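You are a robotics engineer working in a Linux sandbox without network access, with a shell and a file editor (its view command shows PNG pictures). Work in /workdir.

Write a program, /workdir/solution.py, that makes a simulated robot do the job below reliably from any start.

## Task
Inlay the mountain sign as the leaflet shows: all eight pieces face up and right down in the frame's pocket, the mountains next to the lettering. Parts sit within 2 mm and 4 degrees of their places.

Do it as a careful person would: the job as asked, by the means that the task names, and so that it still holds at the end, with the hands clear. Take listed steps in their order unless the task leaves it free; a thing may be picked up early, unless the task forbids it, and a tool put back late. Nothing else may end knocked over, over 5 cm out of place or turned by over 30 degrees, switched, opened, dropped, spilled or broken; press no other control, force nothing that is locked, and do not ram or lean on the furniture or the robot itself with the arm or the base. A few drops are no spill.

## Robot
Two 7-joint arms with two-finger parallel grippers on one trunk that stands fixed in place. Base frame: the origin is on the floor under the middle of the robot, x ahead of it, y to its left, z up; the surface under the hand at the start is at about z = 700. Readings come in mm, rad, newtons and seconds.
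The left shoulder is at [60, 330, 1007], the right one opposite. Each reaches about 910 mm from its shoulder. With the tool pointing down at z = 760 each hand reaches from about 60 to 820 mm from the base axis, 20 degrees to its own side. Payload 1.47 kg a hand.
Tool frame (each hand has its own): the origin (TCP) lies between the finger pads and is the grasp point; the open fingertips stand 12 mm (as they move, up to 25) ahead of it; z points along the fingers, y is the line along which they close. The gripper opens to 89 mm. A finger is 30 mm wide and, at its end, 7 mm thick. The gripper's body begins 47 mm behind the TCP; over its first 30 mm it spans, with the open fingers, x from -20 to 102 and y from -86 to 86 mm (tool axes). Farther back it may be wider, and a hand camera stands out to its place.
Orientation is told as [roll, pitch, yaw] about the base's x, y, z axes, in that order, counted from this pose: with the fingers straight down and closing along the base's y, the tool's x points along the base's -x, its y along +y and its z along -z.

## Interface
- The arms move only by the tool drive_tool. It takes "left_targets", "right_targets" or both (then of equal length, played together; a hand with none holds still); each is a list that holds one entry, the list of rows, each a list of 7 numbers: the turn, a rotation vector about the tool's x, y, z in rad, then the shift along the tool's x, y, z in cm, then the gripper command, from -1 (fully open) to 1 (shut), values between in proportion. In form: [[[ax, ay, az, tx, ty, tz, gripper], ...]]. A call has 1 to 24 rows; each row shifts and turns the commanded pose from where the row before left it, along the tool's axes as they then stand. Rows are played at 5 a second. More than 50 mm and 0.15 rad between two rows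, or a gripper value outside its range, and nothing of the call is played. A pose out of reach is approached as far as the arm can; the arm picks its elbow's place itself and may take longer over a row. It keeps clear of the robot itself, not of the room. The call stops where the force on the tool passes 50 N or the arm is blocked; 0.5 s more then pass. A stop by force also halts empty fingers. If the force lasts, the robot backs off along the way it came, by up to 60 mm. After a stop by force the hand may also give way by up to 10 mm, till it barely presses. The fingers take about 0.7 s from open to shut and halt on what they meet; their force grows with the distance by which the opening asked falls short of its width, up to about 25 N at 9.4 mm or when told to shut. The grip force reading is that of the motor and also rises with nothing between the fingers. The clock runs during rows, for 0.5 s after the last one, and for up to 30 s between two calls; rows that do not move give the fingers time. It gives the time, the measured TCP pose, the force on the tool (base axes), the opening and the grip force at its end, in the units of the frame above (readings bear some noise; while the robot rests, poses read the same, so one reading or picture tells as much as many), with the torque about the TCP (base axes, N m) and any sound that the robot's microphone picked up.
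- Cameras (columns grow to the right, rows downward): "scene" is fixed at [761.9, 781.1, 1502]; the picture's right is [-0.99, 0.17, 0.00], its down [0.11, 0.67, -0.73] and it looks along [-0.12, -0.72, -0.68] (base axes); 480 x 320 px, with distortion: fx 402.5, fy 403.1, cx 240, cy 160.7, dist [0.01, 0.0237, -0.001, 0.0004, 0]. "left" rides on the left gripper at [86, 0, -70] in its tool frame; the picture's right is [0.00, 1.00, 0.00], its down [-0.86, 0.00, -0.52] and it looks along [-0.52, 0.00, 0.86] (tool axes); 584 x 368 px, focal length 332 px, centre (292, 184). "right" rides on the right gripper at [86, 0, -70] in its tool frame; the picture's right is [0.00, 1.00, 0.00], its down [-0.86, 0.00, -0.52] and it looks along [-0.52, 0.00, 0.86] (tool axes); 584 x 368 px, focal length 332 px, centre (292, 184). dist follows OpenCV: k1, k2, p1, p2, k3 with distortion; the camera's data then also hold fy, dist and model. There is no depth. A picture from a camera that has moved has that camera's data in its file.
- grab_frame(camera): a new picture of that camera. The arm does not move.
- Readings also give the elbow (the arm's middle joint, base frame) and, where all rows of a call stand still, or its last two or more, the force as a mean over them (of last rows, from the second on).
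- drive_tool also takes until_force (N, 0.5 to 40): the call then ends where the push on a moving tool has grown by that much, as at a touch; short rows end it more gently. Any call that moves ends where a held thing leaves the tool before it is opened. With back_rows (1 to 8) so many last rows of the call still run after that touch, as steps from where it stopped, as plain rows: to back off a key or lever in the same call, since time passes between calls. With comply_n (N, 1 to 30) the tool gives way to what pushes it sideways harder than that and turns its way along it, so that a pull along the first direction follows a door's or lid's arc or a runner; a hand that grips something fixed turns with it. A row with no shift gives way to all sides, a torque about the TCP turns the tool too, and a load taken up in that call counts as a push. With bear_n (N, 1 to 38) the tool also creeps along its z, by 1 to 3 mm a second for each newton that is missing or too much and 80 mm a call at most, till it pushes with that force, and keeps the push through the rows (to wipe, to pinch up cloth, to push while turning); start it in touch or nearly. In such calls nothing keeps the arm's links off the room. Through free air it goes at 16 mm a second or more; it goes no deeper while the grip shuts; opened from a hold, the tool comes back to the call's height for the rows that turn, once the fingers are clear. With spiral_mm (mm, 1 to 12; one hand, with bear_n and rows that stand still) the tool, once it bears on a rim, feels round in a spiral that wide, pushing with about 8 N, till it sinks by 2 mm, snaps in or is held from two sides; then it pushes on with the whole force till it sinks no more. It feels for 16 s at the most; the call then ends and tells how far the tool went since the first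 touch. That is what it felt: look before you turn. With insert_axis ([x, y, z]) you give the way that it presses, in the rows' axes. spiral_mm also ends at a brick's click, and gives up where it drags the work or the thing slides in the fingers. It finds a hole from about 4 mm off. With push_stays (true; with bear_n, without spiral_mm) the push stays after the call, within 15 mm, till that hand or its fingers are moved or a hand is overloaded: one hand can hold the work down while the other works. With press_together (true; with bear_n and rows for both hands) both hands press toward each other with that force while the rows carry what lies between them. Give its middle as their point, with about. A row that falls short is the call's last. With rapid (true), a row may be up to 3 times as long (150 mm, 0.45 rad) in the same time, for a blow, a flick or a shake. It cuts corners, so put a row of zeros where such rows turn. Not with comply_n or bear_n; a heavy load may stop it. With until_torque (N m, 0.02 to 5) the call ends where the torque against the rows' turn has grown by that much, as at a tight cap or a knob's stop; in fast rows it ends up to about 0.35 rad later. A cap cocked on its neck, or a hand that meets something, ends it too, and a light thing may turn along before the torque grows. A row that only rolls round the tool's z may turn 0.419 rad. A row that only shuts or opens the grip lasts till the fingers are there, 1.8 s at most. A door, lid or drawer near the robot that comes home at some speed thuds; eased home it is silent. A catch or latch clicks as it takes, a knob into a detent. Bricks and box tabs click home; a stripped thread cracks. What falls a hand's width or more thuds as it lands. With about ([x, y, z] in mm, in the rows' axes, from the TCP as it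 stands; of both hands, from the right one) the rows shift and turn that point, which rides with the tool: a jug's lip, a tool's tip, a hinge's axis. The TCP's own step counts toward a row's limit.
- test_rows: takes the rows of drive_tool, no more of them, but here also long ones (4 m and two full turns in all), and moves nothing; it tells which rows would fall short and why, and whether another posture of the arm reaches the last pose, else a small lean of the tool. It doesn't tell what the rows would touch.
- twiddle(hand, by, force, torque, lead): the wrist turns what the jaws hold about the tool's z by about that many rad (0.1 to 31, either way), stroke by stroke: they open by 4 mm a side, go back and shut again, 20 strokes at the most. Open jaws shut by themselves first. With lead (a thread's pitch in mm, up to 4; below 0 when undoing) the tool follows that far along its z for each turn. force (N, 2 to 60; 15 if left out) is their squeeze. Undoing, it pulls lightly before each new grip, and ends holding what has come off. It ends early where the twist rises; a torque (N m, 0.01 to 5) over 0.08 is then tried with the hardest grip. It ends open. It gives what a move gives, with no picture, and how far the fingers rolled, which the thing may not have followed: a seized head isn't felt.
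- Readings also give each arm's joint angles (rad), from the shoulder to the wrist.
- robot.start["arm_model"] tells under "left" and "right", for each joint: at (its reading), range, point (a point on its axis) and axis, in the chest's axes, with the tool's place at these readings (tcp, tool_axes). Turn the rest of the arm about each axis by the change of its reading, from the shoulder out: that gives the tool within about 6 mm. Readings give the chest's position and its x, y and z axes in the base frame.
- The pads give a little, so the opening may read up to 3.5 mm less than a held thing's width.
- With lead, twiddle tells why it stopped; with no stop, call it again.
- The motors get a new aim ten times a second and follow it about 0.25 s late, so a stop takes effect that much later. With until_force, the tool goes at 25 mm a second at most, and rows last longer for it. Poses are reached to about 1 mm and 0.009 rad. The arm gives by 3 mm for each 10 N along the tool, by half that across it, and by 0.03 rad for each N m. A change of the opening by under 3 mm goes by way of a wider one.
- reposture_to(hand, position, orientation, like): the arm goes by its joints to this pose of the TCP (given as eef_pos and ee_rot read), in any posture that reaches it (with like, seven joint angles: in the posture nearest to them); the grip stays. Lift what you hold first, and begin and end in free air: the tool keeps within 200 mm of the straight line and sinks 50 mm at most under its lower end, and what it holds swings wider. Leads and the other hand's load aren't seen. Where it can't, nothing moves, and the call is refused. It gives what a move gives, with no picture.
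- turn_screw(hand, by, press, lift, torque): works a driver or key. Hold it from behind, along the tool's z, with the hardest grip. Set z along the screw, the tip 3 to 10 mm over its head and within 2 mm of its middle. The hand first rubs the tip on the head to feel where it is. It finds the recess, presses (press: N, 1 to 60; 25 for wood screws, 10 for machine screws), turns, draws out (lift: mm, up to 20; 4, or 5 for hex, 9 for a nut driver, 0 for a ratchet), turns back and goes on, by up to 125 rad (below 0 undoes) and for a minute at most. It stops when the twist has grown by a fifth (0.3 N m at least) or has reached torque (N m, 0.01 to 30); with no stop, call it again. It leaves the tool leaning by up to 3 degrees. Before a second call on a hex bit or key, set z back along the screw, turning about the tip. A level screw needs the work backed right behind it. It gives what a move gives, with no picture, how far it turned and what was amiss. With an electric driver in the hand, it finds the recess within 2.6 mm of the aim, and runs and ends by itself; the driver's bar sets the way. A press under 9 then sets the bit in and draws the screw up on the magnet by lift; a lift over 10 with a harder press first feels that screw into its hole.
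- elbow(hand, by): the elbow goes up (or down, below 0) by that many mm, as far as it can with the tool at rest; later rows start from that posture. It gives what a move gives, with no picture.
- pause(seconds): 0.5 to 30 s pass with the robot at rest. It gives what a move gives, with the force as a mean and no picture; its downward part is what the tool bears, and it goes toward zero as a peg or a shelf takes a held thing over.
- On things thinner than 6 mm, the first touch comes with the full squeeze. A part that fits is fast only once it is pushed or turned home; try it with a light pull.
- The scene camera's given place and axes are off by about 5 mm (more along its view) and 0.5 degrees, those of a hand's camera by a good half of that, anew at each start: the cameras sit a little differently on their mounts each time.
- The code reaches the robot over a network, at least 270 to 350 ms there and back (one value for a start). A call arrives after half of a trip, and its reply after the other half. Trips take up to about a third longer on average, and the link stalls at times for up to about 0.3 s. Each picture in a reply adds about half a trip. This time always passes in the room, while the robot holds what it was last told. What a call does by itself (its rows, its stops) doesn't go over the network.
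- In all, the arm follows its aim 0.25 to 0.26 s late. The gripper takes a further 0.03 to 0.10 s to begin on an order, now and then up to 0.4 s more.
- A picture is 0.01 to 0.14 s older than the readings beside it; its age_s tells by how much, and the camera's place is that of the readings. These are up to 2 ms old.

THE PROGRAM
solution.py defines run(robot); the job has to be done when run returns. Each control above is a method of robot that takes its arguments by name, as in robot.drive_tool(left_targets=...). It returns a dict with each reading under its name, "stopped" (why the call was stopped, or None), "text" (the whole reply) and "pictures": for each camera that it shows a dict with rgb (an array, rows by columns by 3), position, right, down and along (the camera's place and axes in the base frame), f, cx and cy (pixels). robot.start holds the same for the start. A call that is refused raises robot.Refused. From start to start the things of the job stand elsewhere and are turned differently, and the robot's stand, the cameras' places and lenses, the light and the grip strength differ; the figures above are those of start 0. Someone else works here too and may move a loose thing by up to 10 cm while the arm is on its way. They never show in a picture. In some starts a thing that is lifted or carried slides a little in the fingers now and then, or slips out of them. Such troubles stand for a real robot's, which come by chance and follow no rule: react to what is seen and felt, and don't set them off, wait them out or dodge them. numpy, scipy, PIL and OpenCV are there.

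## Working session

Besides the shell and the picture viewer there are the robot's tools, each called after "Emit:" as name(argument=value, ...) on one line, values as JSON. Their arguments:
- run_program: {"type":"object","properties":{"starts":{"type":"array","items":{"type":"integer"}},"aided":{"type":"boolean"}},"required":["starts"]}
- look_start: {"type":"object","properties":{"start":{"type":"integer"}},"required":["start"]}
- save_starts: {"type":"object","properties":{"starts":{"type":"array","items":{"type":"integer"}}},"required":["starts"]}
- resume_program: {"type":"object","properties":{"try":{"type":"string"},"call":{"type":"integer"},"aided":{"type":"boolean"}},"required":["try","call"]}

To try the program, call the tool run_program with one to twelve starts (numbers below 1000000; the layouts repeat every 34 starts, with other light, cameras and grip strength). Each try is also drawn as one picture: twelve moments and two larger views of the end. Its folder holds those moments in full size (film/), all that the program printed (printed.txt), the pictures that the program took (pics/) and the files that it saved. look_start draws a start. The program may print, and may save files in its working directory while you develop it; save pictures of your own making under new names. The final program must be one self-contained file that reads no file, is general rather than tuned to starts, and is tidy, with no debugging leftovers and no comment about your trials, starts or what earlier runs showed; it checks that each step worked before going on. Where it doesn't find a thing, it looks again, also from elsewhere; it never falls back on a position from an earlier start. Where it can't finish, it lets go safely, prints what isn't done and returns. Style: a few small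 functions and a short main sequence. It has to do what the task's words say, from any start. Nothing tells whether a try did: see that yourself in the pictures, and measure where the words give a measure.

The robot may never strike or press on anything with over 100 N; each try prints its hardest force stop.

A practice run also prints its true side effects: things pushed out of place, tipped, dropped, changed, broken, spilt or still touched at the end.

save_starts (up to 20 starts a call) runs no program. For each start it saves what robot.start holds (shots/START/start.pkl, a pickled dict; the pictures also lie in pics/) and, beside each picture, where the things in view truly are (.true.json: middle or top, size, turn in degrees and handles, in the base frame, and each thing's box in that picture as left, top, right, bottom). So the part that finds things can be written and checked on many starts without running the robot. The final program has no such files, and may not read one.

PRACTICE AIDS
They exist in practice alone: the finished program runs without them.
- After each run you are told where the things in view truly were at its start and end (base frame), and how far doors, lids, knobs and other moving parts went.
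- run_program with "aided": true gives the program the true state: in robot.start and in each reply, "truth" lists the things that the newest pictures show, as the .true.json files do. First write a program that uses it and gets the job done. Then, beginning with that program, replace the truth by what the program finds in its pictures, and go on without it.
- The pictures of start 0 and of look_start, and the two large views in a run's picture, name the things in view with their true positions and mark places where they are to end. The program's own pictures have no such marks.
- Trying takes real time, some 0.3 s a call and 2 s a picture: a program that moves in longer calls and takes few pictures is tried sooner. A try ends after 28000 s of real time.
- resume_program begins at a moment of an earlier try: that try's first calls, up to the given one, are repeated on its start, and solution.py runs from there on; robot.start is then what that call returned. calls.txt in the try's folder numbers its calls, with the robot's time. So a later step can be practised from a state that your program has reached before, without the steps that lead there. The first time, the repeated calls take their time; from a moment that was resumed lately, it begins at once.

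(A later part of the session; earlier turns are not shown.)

```bash
cd /workdir; cat src/b_vision.py
```

```text
# ---------------------------------------------------------------- seeing

def camera_pose(picture):
    pose = shift(*picture["position"])
    axes = np.array([picture["right"], picture["down"], picture["along"]]).T
    pose[:3, :3] = Rotation.from_matrix(axes).as_matrix()
    return pose


def table_white(rgb):
    """The colour of the bright, neutral part of a picture."""
    top = rgb.max(2).astype(float)
    neutral = top - rgb.min(2) < 0.2 * top
    return np.median(rgb[neutral & (top >= np.percentile(top[neutral], 60))], axis=0)


def colour_masks(rgb, white):
    r, g, b = np.moveaxis((cv2.GaussianBlur(rgb, (0, 0), 0.7) + 3) / white, 2, 0)
    warm, yellow, bright = np.log(r / g), np.log(g / b), np.maximum(r, b)
    masks = {
        "blue": ((warm + yellow < -0.36) & (bright > 0.2)) | ((yellow > 0.65) & (warm < 0.4)),
        "red": warm > 0.56,
        "brown": (warm - 0.6 * yellow > 0.09) & (warm > 0.16) & (warm < 0.56) & (bright < 0.9),
        "maple": (warm + yellow > 0.15) & (yellow > 0.06) & (yellow < 0.45)
                 & (warm - 0.6 * yellow < 0.09) & (bright > 0.4),
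    }
    return {name: mask.astype(np.float32) for name, mask in masks.items()}


def sample(image, pixels):
    return map_coordinates(image, [pixels[..., 1], pixels[..., 0]], order=1, mode="nearest")


class Relief:
    """The heights of the table and of flat things on it, drawn a little lean in 1 mm cells."""
    CORNER = np.array([0, -800])

    def __init__(self, things, level):
        self.things = things
        heights = np.full((1600, 1200), level, np.float32)
        for thing in things:
            tops = [(thing.outline, thing.height)] + [(rectangle(*POCKET), FLOOR)] * bool(thing.lips)
            for outline, z in tops if slant(thing.pose) < 0.1 else []:
                top = apply(thing.pose, at_height(outline, z))
                cv2.fillConvexPoly(heights, np.round(top[:, :2] - self.CORNER).astype(np.int32), top[:, 2].min())
        heights = cv2.morphologyEx(heights, cv2.MORPH_CLOSE, np.ones((3, 3), np.uint8))
        self.heights = cv2.erode(heights, np.ones((5, 5), np.uint8))

    def depth(self, points):
        """How far points lie under the surface."""
        x, y = np.moveaxis(np.round(points[..., :2] - self.CORNER).astype(int), -1, 0)
        return self.heights[y.clip(0, 1599), x.clip(0, 1199)] - points[..., 2]

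    def covers(self, points, eye):
        sight = unit(eye - points)
        return np.any([self.depth(points + way * sight) > 1.5 for way in (2, 7, 13, 21, 32)], axis=0)


class View:
    """A picture from a hand camera, with the pose that the hand had."""

    def __init__(self, arm, picture):
        self.arm = arm
        self.rgb = picture["rgb"].astype(np.float32)
        self.hand = camera_pose(picture) @ inverse(arm.given_mount)
        self.focal = picture["f"]
        self.centre = np.array([picture["cx"], picture["cy"]]) - 0.5
        self.size = np.array(self.rgb.shape[1::-1])
        self.masks = colour_masks(self.rgb, arm.white)
        self.relief = None
        self.hidden = np.zeros(self.rgb.shape[:2], np.uint8)
        for box, side in itertools.product(hand_boxes(arm.read("finger_gap"))[:3], (1, -1)):
            self.hide(self.hand, np.array(list(itertools.product(*box.T))) * [1, side, 1], 1)

    def hide(self, pose, corners, margin):
        hull = cv2.convexHull(np.round(self.project(pose, corners)).astype(np.int32))
        cv2.fillConvexPoly(self.hidden, hull, 1)
        cv2.polylines(self.hidden, [hull], True, 1, 2 * margin)

    def behind(self, things):
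        """The same view without the parts that these things cover."""
        view = copy.copy(self)
        view.hidden = self.hidden.copy()
        for thing in things:
            view.hide(thing.pose, thing.corners, 4)
        return view

    def among(self, relief):
        """The same view without the points that lie behind this relief."""
        view = copy.copy(self)
        view.relief = relief
        return view

    @property
    def camera(self):
        return self.hand @ self.arm.mount

    def pixels(self, seen):
        """Pixels of points given in the camera's axes."""
        return seen[:, :2] / np.maximum(seen[:, 2:], 5) * self.focal + self.centre

    def project(self, pose, points):
        return self.pixels(apply(inverse(self.camera) @ pose, points))

    def rays(self, pixels):
        return np.c_[(pixels - self.centre) / self.focal, np.ones(len(pixels))]

    def point_at(self, pixel, z):
        """Where a pixel's ray comes down to a height, or None."""
        camera = self.camera
        ray = camera[:3, :3] @ self.rays(np.array([pixel]))[0]
        return camera[:3, 3] + ray * (z - camera[2, 3]) / ray[2] if ray[2] < -0.2 else None

    def shows(self, pixels, margin=0):
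        inside = ((pixels >= margin) & (pixels <= self.size - 1 - margin)).all(axis=-1)
        return inside & (sample(self.hidden, pixels) == 0)


def edge_points(thing, pose, view, inner):
    """Points on a thing's outline in a view, and on its inner edges if asked.

    Returns them with their edges' directions and the normals away from the thing's colour.
    """
    eye = (inverse(pose) @ view.camera)[:3, 3]
    found = []
    for edges, is_lip in ((thing.edges, False), (thing.lips if inner else [], True)):
        for a, b, one, other in edges:
            sight, along = unit(eye - (a + b) / 2), unit(b - a)
            least, most = sorted([one @ sight, other @ sight])
            out = unit(np.cross(along, sight))
            out *= np.sign(out @ (one + other if least <= 0 else other))
            if most < 0.05:
                continue
            if is_lip:
                offset = 0
            elif least <= 0:
                offset = thing.rounding * out
            elif inner and least > 0.12 and not thing.lips:
                offset = thing.rounding * unit(one + other)
            else:
                continue
            length = np.linalg.norm(np.diff(view.project(pose, np.array([a, b])), axis=0))
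            steps = np.linspace(0, 1, int(np.clip(length / 8, 2, 24)) + 2)[1:-1, None]
            points = a + steps * (b - a) + offset
            found += [(p, along, out) for p in points[~thing.snowy(points)]]
    found = np.array(found).reshape(-1, 3, 3)
    if view.relief:
        found = found[~view.relief.covers(apply(pose, found[:, 0]), view.camera[:3, 3])]
    return np.moveaxis(found[view.shows(view.project(pose, found[:, 0]), 5)], 1, 0)


def match_edges(thing, pose, view, reach):
    """Look across each edge for its place in the picture: by colour if far, by contrast if near.

    Returns the matched points, their pixels and normals, and how many points were looked for.
    """
    near = reach < 5
    points, along, out = edge_points(thing, pose, view, near)
    pixels = view.project(pose, points)
    tangent = unit(view.project(pose, points + along) - pixels)
    normal = tangent[:, ::-1] * [1, -1]
    normal *= np.sign(((view.project(pose, points + out) - pixels) * normal).sum(1))[:, None]
    offsets = np.arange(-reach - 3, reach + 3.1, 0.5)
    grid = (pixels[:, None, None] + offsets[:, None, None] * normal[:, None, None]
            + np.arange(-3, 4, 1.5)[:, None] * tangent[:, None, None])
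    if near:
        rgb = np.stack([sample(view.rgb[..., c], grid).mean(2) for c in range(3)], axis=-1)
        energy = gaussian_filter1d(np.square(np.gradient(rgb, axis=1)).sum(2), 1.6, axis=1)
        strength = np.sqrt(energy[:, 6:-6]) / 2
    else:
        own = sample(view.masks[thing.colour], grid).mean(2)
        strength = own[:, 3:-9] + own[:, 1:-11] - own[:, 9:-3] - own[:, 11:-1]
    offsets, index = offsets[6:-6], np.arange(len(points))
    best = (strength * (1 - 0.3 * (offsets / reach) ** 2)).argmax(1).clip(1, len(offsets) - 2)
    low, peak, high = (strength[index, best + k] for k in (-1, 0, 1))
    fine = (0.5 * (low - high) / np.minimum(low - 2 * peak + high, -1e-6)).clip(-1, 1)
    matched = pixels + normal * (offsets[best] + 0.5 * fine)[:, None]
    return points[peak > 1], matched[peak > 1], normal[peak > 1], len(points)


def solve(residuals, x, spread, scale):
    """Robust Gauss-Newton steps from x, held back by the spread expected of each unknown."""
    stiffness = np.diag(1 / np.square(spread))
    for softness in (4, 2, 1, 1):
        now = residuals(x)
        slope = np.array([residuals(x + 1e-4 * e) - now for e in np.eye(len(x))]).T / 1e-4
        weight = 1 / (1 + (now / (scale * softness)) ** 2) ** 2 / (2 * scale) ** 2
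        x = x - np.linalg.solve((slope.T * weight) @ slope + stiffness,
                                (slope.T * weight) @ now + stiffness @ x)
    return x


FLAT = np.array([30, 30, 1e-3, 1e-5, 1e-5, 0.5])       # spreads: may only slide and turn
LEVEL = np.array([30, 30, 2, 1e-5, 1e-5, 0.5])         # may also lie higher or lower
SETTLED = np.array([30, 30, 0.1, 1e-5, 1e-5, 0.5])
FREE = np.array([30, 30, 20, 0.4, 0.4, 0.5])
MOUNT = np.array([3, 3, 3, 0.007, 0.007, 0.007])


def fit(thing, start, views, spread=FLAT, reaches=(12, 6, 3, 2), mount=False, axes=np.eye(4)):
    """Fit a thing's edges to the views, with the camera's mount too if asked.

    The spreads count along the given axes, which ride with the thing. Returns the pose and
    the share of the edge points that lie on an edge in the pictures.
    """
    arm, spread = views[0].arm, np.r_[spread, MOUNT] if mount else spread
    x = np.zeros(len(spread))

    def place(x):
        if mount:
            arm.mount = arm.given_mount @ twist(x[6:])
        return start @ axes @ twist(x[:6]) @ inverse(axes)

    def residuals(x):
        pose = place(x)
        return np.concatenate([((view.project(pose, points) - pixels) * normal).sum(1)
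                               for view, (points, pixels, normal, _) in zip(views, matches)])

    for reach in reaches:
        matches = [match_edges(thing, place(x), view, reach) for view in views]
        x = solve(residuals, x, spread, reach / 4)
    return place(x), (np.abs(residuals(x)) < 0.8).sum() / max(12, sum(m[3] for m in matches))


def stencil(thing, pose, view):
    """Weights that add up a colour mask to 1 where the thing lies so, and their corner pixel."""
    hull = cv2.convexHull(view.project(pose, thing.corners).astype(np.float32))[:, 0]
    border = max(2, int(0.1 * np.sqrt(cv2.contourArea(hull))))
    corner = np.floor(hull.min(0)).astype(int) - border
    body = np.zeros((np.ceil(hull.max(0)).astype(int) - corner + border + 1)[::-1], np.uint8)
    cv2.fillConvexPoly(body, np.round((hull - corner) * 8).astype(np.int32), 1, shift=3)
    ring = cv2.dilate(body, np.ones((2 * border + 1,) * 2, np.uint8)) - body
    if isinstance(thing, Frame):
        pocket = view.project(pose, at_height(rectangle(*POCKET), RIM))
        cv2.fillConvexPoly(body, np.round(pocket - corner).astype(np.int32), 0)
    elif thing.peak is not None:
        snow = view.project(pose, np.r_[thing.face[thing.snowy(thing.face)], [thing.peak]])
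        cv2.fillConvexPoly(body, cv2.convexHull(np.round(snow - corner).astype(np.int32)), 0)
    return (body / body.sum() - ring / ring.sum()).astype(np.float32), corner


def window(image, corner, size):
    """A part of an image, filled up with zeros beyond its borders."""
    move = np.array([[1, 0, -corner[0]], [0, 1, -corner[1]]], float)
    return cv2.warpAffine(image, move, tuple(int(n) for n in size), flags=cv2.INTER_NEAREST)


def likeness(thing, pose, view):
    """How well the patch of the thing's colour has its outline: 1 at best."""
    middle = apply(inverse(view.camera) @ pose, np.zeros((1, 3)))
    if middle[0, 2] < 60 or np.abs(view.pixels(middle) - view.centre).max() > view.centre[0]:
        return 0.0
    weights, corner = stencil(thing, pose, view)
    return float((window(view.masks[thing.colour], corner, weights.shape[::-1]) * weights).sum())


def candidates(thing, view, z):
    """Rough poses of a thing lying flat, the best few for each patch of its colour."""
    mask = view.masks[thing.colour]
    patches = cv2.morphologyEx(mask, cv2.MORPH_OPEN, np.ones((5, 5), np.uint8)).astype(np.uint8)
    _, _, stats, middles = cv2.connectedComponentsWithStats(patches)
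    for (x, y, w, h, area), middle in zip(stats[1:], middles[1:]):
        spot = view.point_at(middle, z + thing.height / 2)
        if spot is None or np.hypot(*spot[:2]) > 1100:
            continue
        place = shift(spot[0], spot[1], z)
        expected = (stencil(thing, place, view)[0] > 0).sum()
        if not 0.4 * expected < area < 5 * expected:
            continue
        found = []
        for yaw in np.radians(np.arange(0, 360, 10)):
            weights, corner = stencil(thing, place @ turn(z=yaw), view)
            slack = np.array([w, h]) // 2
            scores = cv2.matchTemplate(window(mask, corner - slack, weights.shape[::-1] + 2 * slack),
                                       weights, cv2.TM_CCORR)
            _, score, _, where = cv2.minMaxLoc(scores)
            spot = view.point_at(middle + where - slack, z + thing.height / 2)
            if spot is not None and score > 0.45:
                found.append((score, shift(spot[0], spot[1], z) @ turn(z=yaw)))
        kept = []
        for _, pose in sorted(found, key=lambda f: -f[0]):
            if len(kept) < 3 and all(apart(pose, k)[0] > 20 or apart(pose, k)[1] > 0.5 for k in kept):
                kept.append(pose)
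        yield from kept


def painted(thing, pose, view):
    """Whether the frame's lettering or a mountain's snow shows where it belongs."""
    if isinstance(thing, Frame):
        strip = np.mgrid[-67:-55:1.0, -70:70:1.0][::-1].reshape(2, -1).T
        grey = sample(view.rgb[..., 1], view.project(pose, at_height(strip, RIM))).reshape(12, -1)
        return np.median(np.abs(grey[:, 4:] - grey[:, :-4]).mean(0)) > 0.06 * grey.mean()
    if thing.peak is None:
        return True
    grey = sample(view.rgb[..., 1], view.project(pose, thing.face))
    snow = np.linalg.norm(thing.face - thing.peak, axis=1) < 13
    own = sample(view.masks[thing.colour], view.project(pose, thing.face[snow]))
    return own.mean() < 0.5 and np.median(grey[snow]) > 1.6 * np.median(grey[~snow])


def quality(thing, pose, views, support):
    """How sure a fit is, from 0 to 1."""
    if not any(painted(thing, pose, view) for view in views):
        return 0.0
    return (support + np.mean([likeness(thing, pose, view) for view in views])) / 2


def sightings(thing, views, z, spread=LEVEL):
    """Fitted poses at which the views may show a thing, each with its quality, the best first."""
    found = []
    for view in views:
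        for pose in candidates(thing, view, z):
            if any(apart(pose, p)[0] < 8 and apart(pose, p)[1] < 0.2 for _, p in found):
                continue
            pose, _ = fit(thing, pose, [view], reaches=(12, 6))
            shown = [v for v in views if v is view or v.shows(v.project(pose, thing.face)).all()]
            pose, support = fit(thing, pose, shown, spread, reaches=(6, 3, 2))
            found.append((quality(thing, pose, shown, support), pose))
    return sorted(found, key=lambda f: -f[0])


class Evidence:
    """What a view says for or against many poses of a piece at once."""

    def __init__(self, view, piece):
        self.view, self.piece = view, piece
        own = view.masks[piece.colour]
        self.own = cv2.morphologyEx(own, cv2.MORPH_CLOSE, np.ones((9, 9), np.uint8))
        alike = [thing for thing in view.relief.things if thing.colour == piece.colour]
        self.unexplained = cv2.morphologyEx(own * (1 - view.behind(alike).hidden), cv2.MORPH_OPEN,
                                            np.ones((3, 3), np.uint8))
        grey = cv2.GaussianBlur(np.log(view.rgb + 20) * 60 - 150, (0, 0), 0.7).clip(0, 255)
        edges = cv2.Canny(grey.astype(np.uint8), 8, 16, L2gradient=True) > 0
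        dx, dy = (cv2.Sobel(grey, -1, *order) for order in ((1, 0), (0, 1)))
        across = np.arctan2(2 * (dx * dy).sum(2), (dx ** 2 - dy ** 2).sum(2))
        self.distance = np.array([
            cv2.distanceTransform(np.uint8(~edges | (np.cos(across - k * np.pi / 6) < 0.85)), cv2.DIST_L2, 3)
            for k in range(12)])

    def look_up(self, image, pixels, *layer):
        column, row = np.moveaxis(np.round(pixels).clip(0, self.view.size - 1).astype(int), -1, 0)
        return image[(*layer, row, column)]

    def project(self, points):
        return self.view.project(np.eye(4), points.reshape(-1, 3)).reshape(*points.shape[:-1], 2)

    def covered(self, points):
        return ((self.look_up(self.view.hidden, self.project(points)) > 0)
                | self.view.relief.covers(points, self.view.camera[:3, 3]))

    def score(self, poses, blur):
        """High where the edges lie on edges, the piece's colour is inside and none is left outside."""
        piece, eye = self.piece, self.view.camera[:3, 3]
        a, b, one, other = np.moveaxis(np.array(piece.edges), 1, 0)
        sight = np.einsum("nji,nj->ni", poses[:, :3, :3], eye - poses[:, :3, 3])[:, None] - a
        facing = ((sight * one).sum(2) > 0) | ((sight * other).sum(2) > 0)
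        start, end = apply_each(poses, a), apply_each(poses, b)
        way = self.project(end) - self.project(start)
        layer = np.round(np.arctan2(-way[..., 0], way[..., 1]) * 12 / np.pi).astype(int) % 12
        points = start + np.linspace(0.1, 0.9, 5)[:, None, None, None] * (end - start)
        weight = facing * np.linalg.norm(way, axis=2) * ~self.covered(points) / 5
        near = np.exp(-self.look_up(self.distance, self.project(points), layer) / blur)
        middle = piece.corners.mean(0)
        inner = apply_each(poses, middle + 0.75 * (piece.corners - middle))
        outer = apply_each(poses, middle + 1.3 * (np.r_[piece.corners, (a + b) / 2] - middle))
        return ((near * weight).sum((0, 2)) / (weight.sum((0, 2)) + 40)
                + 0.5 * np.maximum(self.look_up(self.own, self.project(inner)), self.covered(inner)).mean(1)
                - 0.3 * self.look_up(self.unexplained, self.project(outer)).mean(1))

    def gain(self, pose):
        """The share of the piece's outline that is filled with colour that nothing else explains."""
        hull = np.zeros(self.own.shape, np.uint8)
        corners = np.round(self.view.project(pose, self.piece.corners)).astype(np.int32)
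        cv2.fillConvexPoly(hull, cv2.convexHull(corners), 1)
        return (self.unexplained * hull).sum() / max(1, hull.sum())


def locate(piece, views, spot, level, guesses):
    """The pose of a piece that lies anyhow near a spot, and how well it fits the views."""
    random, relief = np.random.default_rng(0), views[0].relief
    evidence, middle = [Evidence(view, piece) for view in views], shift(z=piece.height / 2)
    grid = np.mgrid[-130:130:4, -130:130:4, 8:62:4].reshape(3, -1).T + [*spot, level]
    votes = [np.where(e.view.shows(pixels), 2 * e.look_up(e.own, pixels) + e.look_up(e.unexplained, pixels) - 2, 0)
             for e in evidence for pixels in [e.project(grid)]]
    grid = grid[(np.sum(votes, axis=0) >= 2) & (relief.depth(grid) < -6)]

    def scattered(count, distance, angles):
        poses = np.tile(np.eye(4), (count, 1, 1))
        poses[:, :3, :3] = Rotation.from_rotvec(random.normal(size=(count, 3)) * angles).as_matrix()
        poses[:, :3, 3] = random.normal(size=(count, 3)) * distance
        return poses

    def scores(poses, blur):
        sunk = relief.depth(apply_each(poses, piece.shell[::5])).max(1)
        return (np.mean([e.score(poses, blur) for e in evidence], axis=0)
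                - np.maximum(np.maximum(sunk - blur, -sunk - 3 * blur), 0) / 30)

    def search(tilt):
        poses = scattered(6000, 0, [0, 0, 9]) @ scattered(6000, 2, [0.25, 0.25, 0]) @ tilt(6000)
        poses[:, :3, 3] += random.choice(grid, len(poses))
        poses = poses[np.argsort(-scores(poses @ inverse(middle), 6))[:60]]
        for size in np.geomspace(4, 0.6, 14):
            tried = poses @ scattered(20 * len(poses), size, size / 25).reshape(20, -1, 4, 4)
            tried[0] = poses
            merit = scores(tried.reshape(-1, 4, 4) @ inverse(middle), 1 + size).reshape(20, -1)
            order = np.argsort(-merit.max(0))[:int(0.85 * len(poses)) + 1]
            poses = tried[merit.argmax(0)[order], order]
        return list(poses[:2] @ inverse(middle))

    upright, over = np.eye(4), turn(x=np.pi)
    standing = np.array([turn(-np.pi / 2 * y, np.pi / 2 * x) for _, _, (x, y) in sides(piece.outline)])
    if len(grid) >= 10:
        for tilt in (lambda n: upright, lambda n: upright, lambda n: over, lambda n: random.choice(standing, n),
                     lambda n: scattered(n, 0, 3)):
            guesses = guesses + search(tilt)
    found = [fit(piece, pose, views, FREE, (4, 3, 2)) for pose in guesses]
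    ranked = [(support + scores(pose[None], 1.5)[0] + np.mean([e.gain(pose) for e in evidence]), support, pose) for pose, support in found]
    for r in sorted(ranked, key=lambda r: -r[0])[:4]: log("    rank", *r, np.mean([e.gain(r[2]) for e in evidence]))
    return max(ranked, key=lambda r: r[0], default=(0, 0, None))


def stereo(first, others):
    """Points on sharp edges, in the first camera's axes, from a sweep over depths."""
    def detail(view, coarse=3):
        grey = 330 * np.sqrt(view.rgb.mean(2) / float(first.arm.white.mean()))
        return cv2.GaussianBlur(grey, (0, 0), 0.8) - cv2.GaussianBlur(grey, (0, 0), coarse)

    def edges(image):
        return cv2.Canny((128 + image / 2).clip(0, 255).astype(np.uint8), 15, 22, L2gradient=True)

    def near_edges(image):
        return cv2.blur(image, (7, 7))[rows, columns]

    lens = np.array([[first.focal, 0, first.centre[0]], [0, first.focal, first.centre[1]], [0, 0, 1]])
    own = detail(first)
    sharp = edges(detail(first, 30)) & cv2.dilate(edges(own), np.ones((2, 2), np.uint8))
    rows, columns = np.nonzero(sharp * (1 - cv2.dilate(first.hidden, np.ones((15, 15), np.uint8))))
    nearness = np.linspace(1 / 900, 1 / 170, 240)
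    scores = np.ones((len(others), len(nearness), len(rows)), np.float32)
    for view, score in zip(others, scores):
        between, image = inverse(view.camera) @ first.camera, detail(view)
        for k, near in enumerate(nearness):
            warp = lens @ (between[:3, :3] + np.outer(between[:3, 3], [0, 0, near])) @ inverse(lens)
            seen = cv2.warpPerspective(image, warp, own.shape[::-1],
                                       flags=cv2.INTER_LINEAR | cv2.WARP_INVERSE_MAP)
            score[k] = 2 * near_edges(seen * own) / (near_edges(seen ** 2 + own ** 2) + 1)
    worst, scores = scores.min(0), scores.mean(0)
    best, index = scores.argmax(0).clip(1, len(nearness) - 2), np.arange(len(rows))
    low, peak, high = (scores[best + k, index] for k in (-1, 0, 1))
    rival = np.where(np.abs(np.arange(len(nearness))[:, None] - best) > 4, worst, -1).max(0)
    fine = (0.5 * (low - high) / np.minimum(low - 2 * peak + high, -1e-6)).clip(-1, 1)
    depth = 1 / (nearness[best] + fine * (nearness[1] - nearness[0]))
    sure = worst[best, index] > np.maximum(0.72, rival + 0.1)
    points = (first.rays(np.c_[columns, rows]) * depth[:, None])[sure]
    return points[cKDTree(points).query_ball_point(points, 8, return_length=True) >= 5]
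```

```bash
cd /workdir; cat src/c_arm.py src/d_plan.py
```

```text
# ---------------------------------------------------------------- the arms

UPPER_ARM, FOREARM, FOREARM_KINK, WRIST_OFFSET, TOOL_LENGTH = 297.7, 351.2, 0.222, 76.0, 246.6
EASY_STRETCH, FULL_STRETCH, ROLL_LIMIT = 630.0, 642.0, 2.75
OPEN, SHUT = 89.0, 0.0
YAW_STEP = np.radians(0.5)          # the arm takes its aim in such steps, and in whole mm
TOUCH = 4.0                         # newtons
HIGH = 1030.0                       # the hands pass over everything at this height


def tool(azimuth, lean=0.0):
    """Fingers down, the camera looking along the azimuth, the tips swung that way by lean."""
    return turn(z=azimuth) @ turn(y=-lean) @ np.diag([-1.0, 1, -1, 1])


def fingertip(gap):
    """How far the fingertips stand ahead of the TCP: they move on arcs."""
    return np.sqrt(55 ** 2 - (gap / 2 - 9) ** 2) - 29.3


def hand_boxes(gap):
    """Boxes round the hand and its finger at y > 0, as lower and upper corners in tool axes."""
    tip, inner = fingertip(gap), gap / 2
    return np.array([[(-15, inner, tip - 17), (15, inner + 7.5, tip)],
                     [(-16, inner, tip - 45), (16, inner + 14, tip - 17)],
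                     [(-20, 0, tip - 110), (20, inner + 38, tip - 45)],
                     [(20, -20, -115), (103, 20, -47)],
                     [(-38, -55, -150), (38, 55, -77)],
                     [(-48, -48, -290), (48, 48, -150)]])


def box_distance(boxes, points):
    """Distances to the nearest box. The last two, the gripper's body and the wrist, are round."""
    radii = np.r_[np.zeros(len(boxes) - 2), 25, 48][:, None]
    beyond = np.maximum(boxes[:, None, 0] - points, points - boxes[:, None, 1])
    flat = beyond[..., :2] + radii[..., None]
    across = np.linalg.norm(np.maximum(flat, 0), axis=2) + np.minimum(flat.max(2), 0) - radii
    outside = np.hypot(np.maximum(across, 0), np.maximum(beyond[..., 2], 0))
    return (outside + np.minimum(np.maximum(across, beyond[..., 2]), 0)).min(0)


def glide(start, end, laps=0, step=40.0):
    """Poses on a straight line, eased in and out, with so many extra turns about the tool."""
    axis = np.cross(start[:3, 2], end[:3, 2])
    swing = unit(axis) * np.arctan2(np.linalg.norm(axis), start[:3, 2] @ end[:3, 2])
    spin = heading(inverse(turn(*swing) @ start) @ end) + 2 * np.pi * laps
    way = end[:3, 3] - start[:3, 3]
    rows = max(np.linalg.norm(way) / step, np.hypot(spin, np.linalg.norm(swing)) / 0.14)
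    shares = np.ones(max(1, int(np.ceil(rows))))
    shares = np.r_[0.5, shares, 0.5] if rows > 1 else shares
    poses = []
    for share in np.cumsum(shares) / shares.sum():
        pose = turn(*swing * share) @ start @ turn(z=spin * share)
        pose[:3, 3] = start[:3, 3] + way * share
        poses.append(pose)
    return poses


class Arm:
    def __init__(self, robot, side):
        self.robot, self.side = robot, side
        self.reading = robot.start
        self.gap = OPEN                     # the opening last asked for
        self.shoulder = (np.array(robot.start["chest position"])
                         + robot.start["arm_model"][side]["point"][0])
        picture = robot.start["pictures"][side]
        self.white = table_white(picture["rgb"])
        self.given_mount = inverse(self.pose) @ camera_pose(picture)
        self.mount = self.given_mount       # refined by calibrate()
        self.calibrated = False
        self.load = None                    # the piece in the fingers

    def read(self, name):
        return self.reading[f"{self.side}_{name}"]

    @property
    def pose(self):
        pose = shift(*self.read("eef_pos"))
        pose[:3, :3] = Rotation.from_euler("xyz", self.read("ee_rot")).as_matrix()
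        return pose @ tool(0)

    @property
    def roll(self):
        """The last joint's angle about the tool's z."""
        return self.read("joint angles")[6] * (1 if self.side == "right" else -1)

    @property
    def slump(self):
        """How far the arm's posture is from the one that is planned with, told by the last joint."""
        return abs(self.roll - self.posture(self.pose)[1])

    @property
    def twisted(self):
        """Whether the shoulder or the wrist is turning over."""
        angles = self.read("joint angles")
        return abs(angles[2]) > 1.2 or angles[5] < 0.15 or self.slump > 0.6

    @property
    def holding(self):
        return self.gap == SHUT and self.read("finger_gap") > 10

    @property
    def lowest(self):
        """The height of the fingertips' lowest corner."""
        tip = fingertip(self.read("finger_gap"))
        return apply(self.pose, np.array([(-15, 0, tip), (15, 0, tip)]))[:, 2].min()

    def posture(self, pose):
        """Stretch from shoulder to wrist, last joint's angle, wrist and forearm, elbow up."""
        x, _, z, tcp = pose[:3].T
        flange = tcp - TOOL_LENGTH * z
        forearm = unit(flange - self.shoulder)
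        for _ in range(3):
            outward = unit(forearm - (forearm @ z) * z)
            wrist = flange - WRIST_OFFSET * outward
            stretch = np.linalg.norm(wrist - self.shoulder)
            line = (wrist - self.shoulder) / stretch
            cosine = (stretch ** 2 + FOREARM ** 2 - UPPER_ARM ** 2) / (2 * stretch * FOREARM)
            bend = np.arccos(min(cosine, 1)) + FOREARM_KINK
            forearm = line * np.cos(bend) - unit([0, 0, 1] - line * line[2]) * np.sin(bend)
        return stretch, np.arctan2(-outward @ pose[:3, 1], outward @ x), wrist, forearm

    def reaches(self, pose, limit=EASY_STRETCH):
        stretch, roll, _, forearm = self.posture(pose)
        parts = apply(pose, np.array([(0, 0, 0), (100, 0, -80), (0, 0, -TOOL_LENGTH)]))
        return (260 < stretch < limit and abs(roll) < ROLL_LIMIT and forearm @ pose[:3, 2] < 0.93
                and parts[:, 0].min() > self.shoulder[0] + 140)

    def line(self, start, roll, end, step=40.0):
        """A glide that turns the way the last joint allows, and that joint's angle at its end."""
        rolls = np.unwrap([roll] + [self.posture(p)[1] for p in [start] + glide(start, end)])
        final = self.posture(end)[1]
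        return glide(start, end, round((final - rolls[-1]) / (2 * np.pi)), step), final

    def rows(self, poses):
        grip = 1 - 2 * self.gap / OPEN
        steps = [inverse(a) @ b for a, b in zip([self.pose] + poses, poses)]
        return [[*map(float, rotvec(s)), *map(float, s[:3, 3] / 10), float(grip)] for s in steps]

    def can_follow(self, legs):
        """Ask the robot whether it gets through these paths, one after the other."""
        each = 24 // len(legs)
        poses = [leg[k] for leg in legs
                 for k in np.unique(np.linspace(-1, len(leg) - 1, each + 1)[1:].clip(0).astype(int))]
        reply = self.robot.test_rows(**{f"{self.side}_targets": [self.rows(poses)]})
        return "short" not in reply["text"]

    def drive(self, poses, rest=0, **options):
        """Go through the poses. Returns why the robot stopped early, or None."""
        rows = self.rows(poses + poses[-1:] * rest)
        for first in range(0, len(rows), 24):
            targets = {f"{self.side}_targets": [rows[first:first + 24]]}
            self.reading = self.robot.drive_tool(**targets, **options)
            if self.load and ("left the tool" in (self.reading["stopped"] or "") or not self.holding):
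                self.load.pose = self.pose @ inverse(self.load.grasp)
                self.load.pose[2, 3] = TABLE
                name, self.load = self.load.name, None
                raise Trouble(f"the {name} slipped out of the fingers")
            if self.reading["stopped"]:
                break
        return self.reading["stopped"]

    def follow(self, poses):
        """Go through free air."""
        stopped = self.drive(poses, rest=2)
        if stopped or apart(self.pose, poses[-1])[0] > 10 or apart(self.pose, poses[-1])[1] > 0.08:
            raise Trouble(stopped or f"the {self.side} arm fell short")

    def raise_elbow(self):
        if self.slump > 0.2:
            self.reading = self.robot.elbow(hand=self.side, by=200)

    def unwind(self, pose):
        """Go by the joints to a pose with the fingers down just ahead of the shoulder."""
        roll = self.posture(pose)[1] * (1 if self.side == "right" else -1)
        self.reading = self.robot.reposture_to(
            hand=self.side, position=pose[:3, 3].tolist(), like=[0, -0.8, 0, 2.5, 0, 1.5, float(roll)],
            orientation=[0, 0, float(heading(pose @ tool(0)))])

    def move(self, pose, step=15.0):
        self.follow(glide(self.pose, pose, step=step))

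    def feel(self, pose, force, step=4.0):
        """Go slowly toward a pose and stop at a touch. Returns whether something stopped it."""
        return bool(self.drive(glide(self.pose, pose, step=step), until_force=force))

    def settle(self, pose):
        """Bring what is under the fingertips as near as the arm's whole steps allow."""
        below = np.array([0, 0, 35.0])
        for _ in range(3):
            now = self.pose
            yaw = YAW_STEP * np.round(0.85 * heading(pose @ inverse(now)) / YAW_STEP)
            now[:3, :3] = turn(z=yaw)[:3, :3] @ now[:3, :3]
            step = np.round((apply(pose, below) - apply(now, below)) * [0.85, 0.85, 0.75])
            if not (yaw or step.any()):
                break
            self.drive([shift(*step) @ now])

    def grip(self, gap):
        self.gap, self.load = gap, None
        self.drive([self.pose], rest=1)

    def look(self):
        return View(self, self.robot.grab_frame(camera=self.side)["pictures"][self.side])


# ---------------------------------------------------------------- planning

PINCH, DEEP = 6.0, 12.0             # how far below a piece's face the fingertips grip
WIDTH = STRIP - 2 * KERF


class Bench:
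    """What is known of the work place, and which arm is at work."""

    def __init__(self, robot):
        self.arms = [Arm(robot, "left"), Arm(robot, "right")]
        self.frame = Frame()
        self.pieces = [Piece(strip, sky) for sky in (False, True) for strip in range(4)]
        self.others = np.zeros((0, 3))      # points on everything else that stands up
        self.ground = []                    # places where things were seen to lie on the table
        self.active = self.plan = None
        self.surveyed = False
        self.refresh()

    @property
    def inlaid(self):
        return [piece for piece in self.pieces if piece.inlaid]

    @property
    def level(self):
        """The table's height."""
        return TABLE if self.frame.pose is None else self.frame.pose[2, 3]

    def refresh(self, without=None):
        """Gather the points that the hand has to keep clear of, each with a margin."""
        for piece in self.inlaid:
            piece.pose = self.frame.pose @ piece.slot
        things = [t for t in [self.frame, *self.pieces] if t.pose is not None and t is not without]
        known = np.concatenate([np.zeros((0, 3))] + [apply(t.pose, t.skin) for t in things])
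        self.points = np.r_[known, self.others]
        self.margins = np.r_[np.zeros(len(known)), np.clip((self.others[:, 2] - TABLE) / 30, 0, 3)]
        self.tree = cKDTree(self.points)

    def clearance(self, arm, pose, gap, load=None, above=0.0):
        """Free distance round the hand, its forearm and its load (points in tool axes)."""
        boxes = hand_boxes(gap)
        up = pose[2, :3] * [1, 0, 1] - [0, abs(pose[2, 1]), 0]
        heights = np.minimum(boxes[:, 0] * up, boxes[:, 1] * up).sum(1) + pose[2, 3] - TABLE
        _, _, wrist, forearm = arm.posture(pose)
        links = wrist - np.outer([0, 70, 140, 210], forearm)
        free = min(30.0, 10 * (heights[:2].min() - 1), heights[2:].min() - 5,
                   self.tree.query(links, distance_upper_bound=99)[0].min() - 68)
        if load is not None:
            free = min(free, self.tree.query(apply(pose, load), distance_upper_bound=40)[0].min() - 3)
        local = apply(inverse(pose), self.points)
        local[:, 1] = np.abs(local[:, 1])
        near = ((local > boxes[:, 0].min(0) - 30) & (local < boxes[:, 1].max(0) + 30)).all(axis=1)
        near &= self.points[:, 2] > above
        if near.any():
            free = min(free, (box_distance(boxes, local[near]) - self.margins[near]).min())
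        return free


def raised(arm, pose, height):
    """The pose lifted to a height, and drawn toward the shoulder as far as the arm needs."""
    pose = shift(z=max(0, height - pose[2, 3])) @ pose
    inward = unit((arm.shoulder - pose[:3, 3]) * [1, 1, 0])
    for _ in range(40):
        if arm.posture(pose)[0] < FULL_STRETCH:
            break
        pose = shift(*inward * 8) @ pose
    return pose


def detours(arm, start, end):
    """Lists of stops between two poses: straight, then ever higher and farther drawn back."""
    yield [start, end]
    for height in [*np.arange(max(start[2, 3], end[2, 3]), HIGH, 35), HIGH]:
        for back in ((0, 0), (70, 0), (0, 70), (140, 0), (0, 140), (140, 140)):
            stops = [pose @ shift(z=-by) for pose, by in zip((start, end), back)]
            if max(pose[2, 3] for pose in stops) <= height + 70:
                yield [start, *(raised(arm, pose, height) for pose in stops), end]


def route(bench, arm, start, roll, end, gap, load=None):
    """The lowest clear way between two poses in free air, as a list of poses."""
    wanted = min([18] + [bench.clearance(arm, p, gap, load) for p in (start, end)]) - 2
    best, aligned = (min(wanted, 2) - 1, None), arm.posture(start)[3] @ start[:3, 2]
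    for stops in detours(arm, start, end):
        path, angle, free = [], roll, wanted
        for a, b in zip(stops, stops[1:]):
            if np.abs(a - b).max() > 1e-3:
                leg, angle = arm.line(a, angle, b, step=40.0 if load is None else 30.0)
                path += leg
        for pose in path:
            if arm.posture(pose)[3] @ pose[:3, 2] > max(0.96, aligned):
                free = -np.inf              # the wrist would turn over
            if free > best[0]:
                free = min(free, bench.clearance(arm, pose, gap, load))
        if free == wanted:
            return path or [end]
        best = max(best, (free, path), key=lambda way: way[0])
    if best[1] is None:
        raise Trouble("no clear way")
    return best[1]


def sidesteps(arm, pose):
    """Three poses a little apart, for seeing in depth."""
    right, down = (pose @ arm.mount)[:3, :2].T
    outward = pose[:3, 3] - arm.shoulder
    return [shift(*65 * step) @ pose
            for step in (np.zeros(3), down * np.sign(down[2]), right * -np.sign(right @ outward))]


def stations(bench, view, count=7):
    """High poses of a hand from which the space round the frame is best seen, taken together."""
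    arm, view, middle = view.arm, copy.copy(view), bench.frame.pose[:3, 3]
    space = np.mgrid[-360:361:60, -360:361:60, 0:281:140].reshape(3, -1).T
    space = space[np.hypot(*space[:, :2].T) < 385] + middle
    poses, merits = [], []
    for x, y, azimuth, lean in itertools.product(range(-400, 1, 100), range(-300, 301, 100),
                                                 np.arange(12) * np.pi / 6, (-0.3, 0.1, 0.45, 0.75)):
        steps = sidesteps(arm, shift(middle[0] + x, middle[1] + y, HIGH) @ tool(azimuth, lean))
        if not all(arm.reaches(pose, EASY_STRETCH - 30) for pose in steps):
            continue
        sight = space - (steps[0] @ arm.mount)[:3, 3]
        distance = np.linalg.norm(sight, axis=1)
        merit = np.minimum(1, 450 / distance) * (distance > 220)
        merit *= np.where(space[:, 2] > middle[2], 1, -1.5 * sight[:, 2] / distance)
        for view.hand in steps:
            merit *= view.shows(view.project(np.eye(4), space), 12)
        poses.append(steps[0])
        merits.append(merit)
    chosen = []
    for _ in range(count):
        covered = np.max([np.zeros(len(space))] + [merits[k] for k in chosen], axis=0)
        chosen.append(np.maximum(merits, covered).sum(1).argmax())
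    return sorted((poses[k] for k in chosen), key=lambda pose: arm.posture(pose)[1] * -np.sign(arm.roll))


def viewpoints(bench, arm, target, distance, roll=None, lean=0.0, lowest=TABLE + 60):
    """Hand poses with the camera aimed at a point, those near this roll and lean first."""
    roll, found = arm.roll if roll is None else roll, []
    for azimuth, extra in itertools.product(np.radians(np.arange(0, 360, 15)),
                                            (0, -0.2, 0.2, -0.4, 0.4)):
        pose = tool(azimuth, lean + extra)
        pose = shift(*target - apply(pose @ arm.mount, np.array([0, 0, distance]))) @ pose
        if arm.reaches(pose, EASY_STRETCH - 15) and pose[2, 3] > lowest:
            found.append((abs(arm.posture(pose)[1] - roll) + 5 * abs(extra), pose))
    return (pose for _, pose in sorted(found, key=lambda f: f[0])
            if bench.clearance(arm, pose, OPEN) > 25)


def touching(bench, arm, point):
    """The handiest clear pose of the hand with the shut fingertips on a point."""
    found = []
    for azimuth, lean in itertools.product(np.arange(16) * np.pi / 8, (0, 0.15, -0.15, 0.3, -0.3)):
        pose = tool(heading(bench.frame.pose) + azimuth, lean)
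        tip = np.array([12 * np.sign(lean), 0, fingertip(SHUT)])
        pose = shift(*point - apply(pose, tip) + [0, 0, 3 * np.sin(abs(lean))]) @ pose
        if arm.reaches(pose, EASY_STRETCH + 5) and arm.reaches(shift(z=40) @ pose, FULL_STRETCH):
            found.append((abs(arm.posture(pose)[1] - arm.roll) + 4 * abs(lean), pose))
    for _, pose in sorted(found, key=lambda f: f[0]):
        if bench.clearance(arm, pose, SHUT, above=point[2] + 3) > 2:
            return pose
    raise Trouble("no room for the fingertips")


def pad_points(width, azimuth, lean, depth):
    """Tool pose that puts the pads' lowest corner so deep under z = 0, and the pad under z = 0."""
    pad = np.mgrid[-15:15.1:1.0, 0:1, -30:0.1:0.5].reshape(3, -1).T + [0, 0, fingertip(width)]
    pose = tool(azimuth, lean)
    pad = apply(pose, pad)
    rise = -depth - pad[:, 2].min()
    return shift(z=rise) @ pose, pad[pad[:, 2] + rise < 0]


def pinch(piece, azimuth, lean):
    """Tool pose in a piece's axes for a grip on the top of its two parallel sides.

    The fingers then fit over the neighbours: they stay short of the piece's underside by more
    than the pocket is shallower than it, and beside a sky piece they stay behind the peaks.
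    """
    pose, pad = pad_points(WIDTH, azimuth, lean, PINCH)
    ys = np.sort(piece.outline[:, 1])
    if piece.sky:
        along = ys[1] + 4 - pad_points(WIDTH, azimuth, lean, DEEP)[1][:, 1].min()
    else:
        along = min(0, ys[2] - 14) - pad[:, 1].mean()
    across = (piece.outline[:, 0].min() + piece.outline[:, 0].max()) / 2
    return shift(across, along, piece.height) @ pose


def jaws(piece):
    """Lines along which a piece can be squeezed: direction, middle, its depth, width and strain."""
    half = piece.height / 2
    yield np.array([0, 0, 1.0]), np.array([0, 0, half]), DEEP + 7, piece.height, 0.0
    square = [np.arctan2(*(b - a)[::-1]) % np.pi for a, b, _ in sides(piece.outline)]
    for azimuth in np.unique(np.round(np.r_[square, np.arange(24) * np.pi / 24], 5)):
        along, across = apply(turn(z=-azimuth), at_height(piece.outline, 0)).T[:2]
        width = np.ptp(across)
        one, other = along[across < across.min() + 0.01], along[across > across.max() - 0.01]
        low, high = max(one.min(), other.min()), min(one.max(), other.max())
        if low - high < 0.25 * width and width < OPEN - 9:
            spot = np.clip(0, low + 8, high - 8) if high - low > 16 else (low + high) / 2
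            middle = apply(turn(z=azimuth), np.array([spot, across.min() + width / 2, half]))
            strain = 0.4 * (4 - len(one) - len(other)) + 4 * max(0, low - high) / width
            yield turn(z=azimuth)[:3, 1], middle, half, width, strain


def holds(piece):
    """Deep grips from above on a piece as it lies: the tool's pose in its axes, width and strain."""
    up = piece.pose[2, :3]
    for line, middle, depth, width, strain in jaws(piece):
        steep = line @ up
        if abs(steep) < 0.7:
            top, axes = unit(up - steep * line), np.eye(4)
            axes[:3] = np.c_[np.cross(line, top), line, top, middle + depth * top]
            for flip, lean in itertools.product((0, np.pi), np.radians(np.arange(-45, 46, 5))):
                pose, pad = pad_points(width, flip, lean, DEEP + 4 * abs(lean))
                yield (axes @ shift(*-pad[:, :2].mean(0)) @ pose, width,
                       strain + 2 * abs(lean) + 2 * abs(steep))


def attitudes(piece):
    """How a piece may be let go, and the cost: flat, leaning to fall face up, on its square end."""
    yield np.eye(4), 0.0
    if slant(piece.pose) > 0.3:
        for _, _, (x, y) in sides(piece.outline):
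            yield turn(-0.7 * y, 0.7 * x), 3.0
    if slant(piece.pose) > 2:
        yield turn(x=-np.pi / 2 if piece.sky else np.pi / 2), 6.0


class Plan:
    """One pick and place: the tool's pose in the piece's axes, and where the piece is to go."""

    def __init__(self, arm, grasp, width, cost, limit, goal=None):
        self.arm, self.grasp, self.width, self.cost, self.limit = arm, grasp, width, cost, limit
        self.goal = goal                    # a pose on the table, or None for its slot
        self.gap = None


def hover(pose):
    """Where the hand waits before a grasp: back along the fingers, with the piece in view."""
    return pose @ shift(z=-60)


def overhead(arm, pose):
    """Where the hand comes down from to reach this pose over the frame."""
    return raised(arm, pose, pose[2, 3] + 50)


def room_to_grasp(bench, plan, place):
    """The best opening of the fingers for a piece at a place, and the clearance with it."""
    pose, best = place @ plan.grasp, (-np.inf, None)
    if not (plan.arm.reaches(pose, plan.limit) and plan.arm.reaches(hover(pose), plan.limit)):
        return best
    for spare in (9.0, 6.0, 3.5):
        gap = min(OPEN, plan.width + 2 * spare)
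        free = (gap - plan.width) / 2 - 1
        for back in (0, 30, 60):
            if free > max(best[0], 0):
                free = min(free, bench.clearance(plan.arm, pose @ shift(z=-back), gap))
        best = max(best, (free, gap))
        if not -7 < free < 5:
            break
    return best


def slot_plans(bench, piece):
    """Pinches with which an arm can put a piece into its slot, the most comfortable first."""
    plans = []
    for arm, azimuth, lean in itertools.product(bench.arms, (np.pi / 2, -np.pi / 2),
                                                np.radians(np.arange(-20, 21, 4))):
        grasp = pinch(piece, azimuth, lean)
        pose = bench.frame.pose @ piece.slot @ grasp
        if not (arm.reaches(pose, EASY_STRETCH + 5) and arm.reaches(shift(z=50) @ pose, FULL_STRETCH)):
            continue
        free = bench.clearance(arm, pose, WIDTH + 10, above=TABLE + 42)
        if free > 4:
            cost = (12 * lean ** 2 + 2 * abs(lean) + max(0, arm.posture(pose)[0] - 600) / 50
                    + max(0, 20 - free) / 10 + 0.4 * (arm is not bench.active)
                    + 0.3 * (not arm.calibrated))
            plans.append(Plan(arm, grasp, WIDTH, cost, EASY_STRETCH + 5))
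    return sorted(plans, key=lambda p: p.cost)


def direct_plans(bench, piece):
    """Ways to take a piece from where it lies straight into its slot."""
    plans, possible = [], slot_plans(bench, piece) if slant(piece.pose) < 0.05 else []
    for plan in possible:
        if plan.cost > possible[0].cost + 1.5:
            break
        free, plan.gap = room_to_grasp(bench, plan, piece.pose)
        if free >= 2:
            rolls = [plan.arm.posture(place @ plan.grasp)[1]
                     for place in (piece.pose, bench.frame.pose @ piece.slot)]
            extra = max(0, 5 - free) / 5 + 0.1 * abs(rolls[0] - rolls[1])
            plans.append((plan.cost + extra, plan))
    return [plan for _, plan in sorted(plans, key=lambda p: p[0])]


def free_spots(bench):
    """Points of the table among the places where things have lain, the roomiest first."""
    hull = cv2.convexHull(np.array(bench.ground, np.float32))
    (x0, y0), (x1, y1) = hull.min(0)[0], hull.max(0)[0]
    spots = np.array([p for p in itertools.product(np.arange(x0, x1, 12.0), np.arange(y0, y1, 12.0))
                      if cv2.pointPolygonTest(hull, tuple(map(float, p)), True) > -5])
    room = cKDTree(bench.points[:, :2]).query(spots)[0]
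    chosen = []
    for spot in spots[np.argsort(-room)][:(room > 30).sum()]:
        if all(np.linalg.norm(spot - other) > 30 for other in chosen):
            chosen.append(spot)
    return chosen[:12]


def resting_place(bench, piece, plan):
    """Where a piece held by this plan can be laid so that it can be inlaid from there."""
    onward, best = slot_plans(bench, piece)[:8], (np.inf, None)
    ground = cKDTree(bench.points[:, :2])
    for (attitude, effort), spot, extra in itertools.product(
            attitudes(piece), free_spots(bench), (0, -0.5, 0.5, -1, 1, -2, 2, np.pi)):
        flat = shift(*spot, bench.level) @ turn(z=heading(bench.frame.pose) + extra)
        place = flat @ shift(z=-apply(attitude, piece.corners)[:, 2].min()) @ attitude
        margin = ground.query(apply(flat, piece.skin)[:, :2])[0].min()
        cost = effort + 0.3 * abs(extra) + max(0, 25 - margin) / 15
        if margin < 8 or cost >= best[0] or room_to_grasp(bench, plan, place)[0] < 4:
            continue
        then = next((p for p in onward if room_to_grasp(bench, p, flat)[0] >= 4), None)
        cost += then.cost - onward[0].cost if then else 5
        best = min(best, (cost, place), key=lambda b: b[0])
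    return best[1]


def fetch_plans(bench, piece):
    """Ways to bring a piece from an awkward place to a better one on the table."""
    plans = []
    for arm, (grasp, width, strain) in itertools.product(bench.arms, list(holds(piece))):
        effort = min((cost for attitude, cost in attitudes(piece) if (attitude @ grasp)[2, 2] < -0.62),
                     default=np.inf)
        plan = Plan(arm, grasp, width, strain + effort, FULL_STRETCH)
        free, plan.gap = room_to_grasp(bench, plan, piece.pose)
        if free > 0 and effort < np.inf:
            plan.cost += (max(0, 6 - free) / 2 + 0.3 * (arm is not bench.active)
                          + max(0, arm.posture(piece.pose @ grasp)[0] - 615) / 30)
            plans.append(plan)
    for plan in sorted(plans, key=lambda p: p.cost)[:15]:
        plan.goal = resting_place(bench, piece, plan)
        if plan.goal is not None:
            yield plan
```

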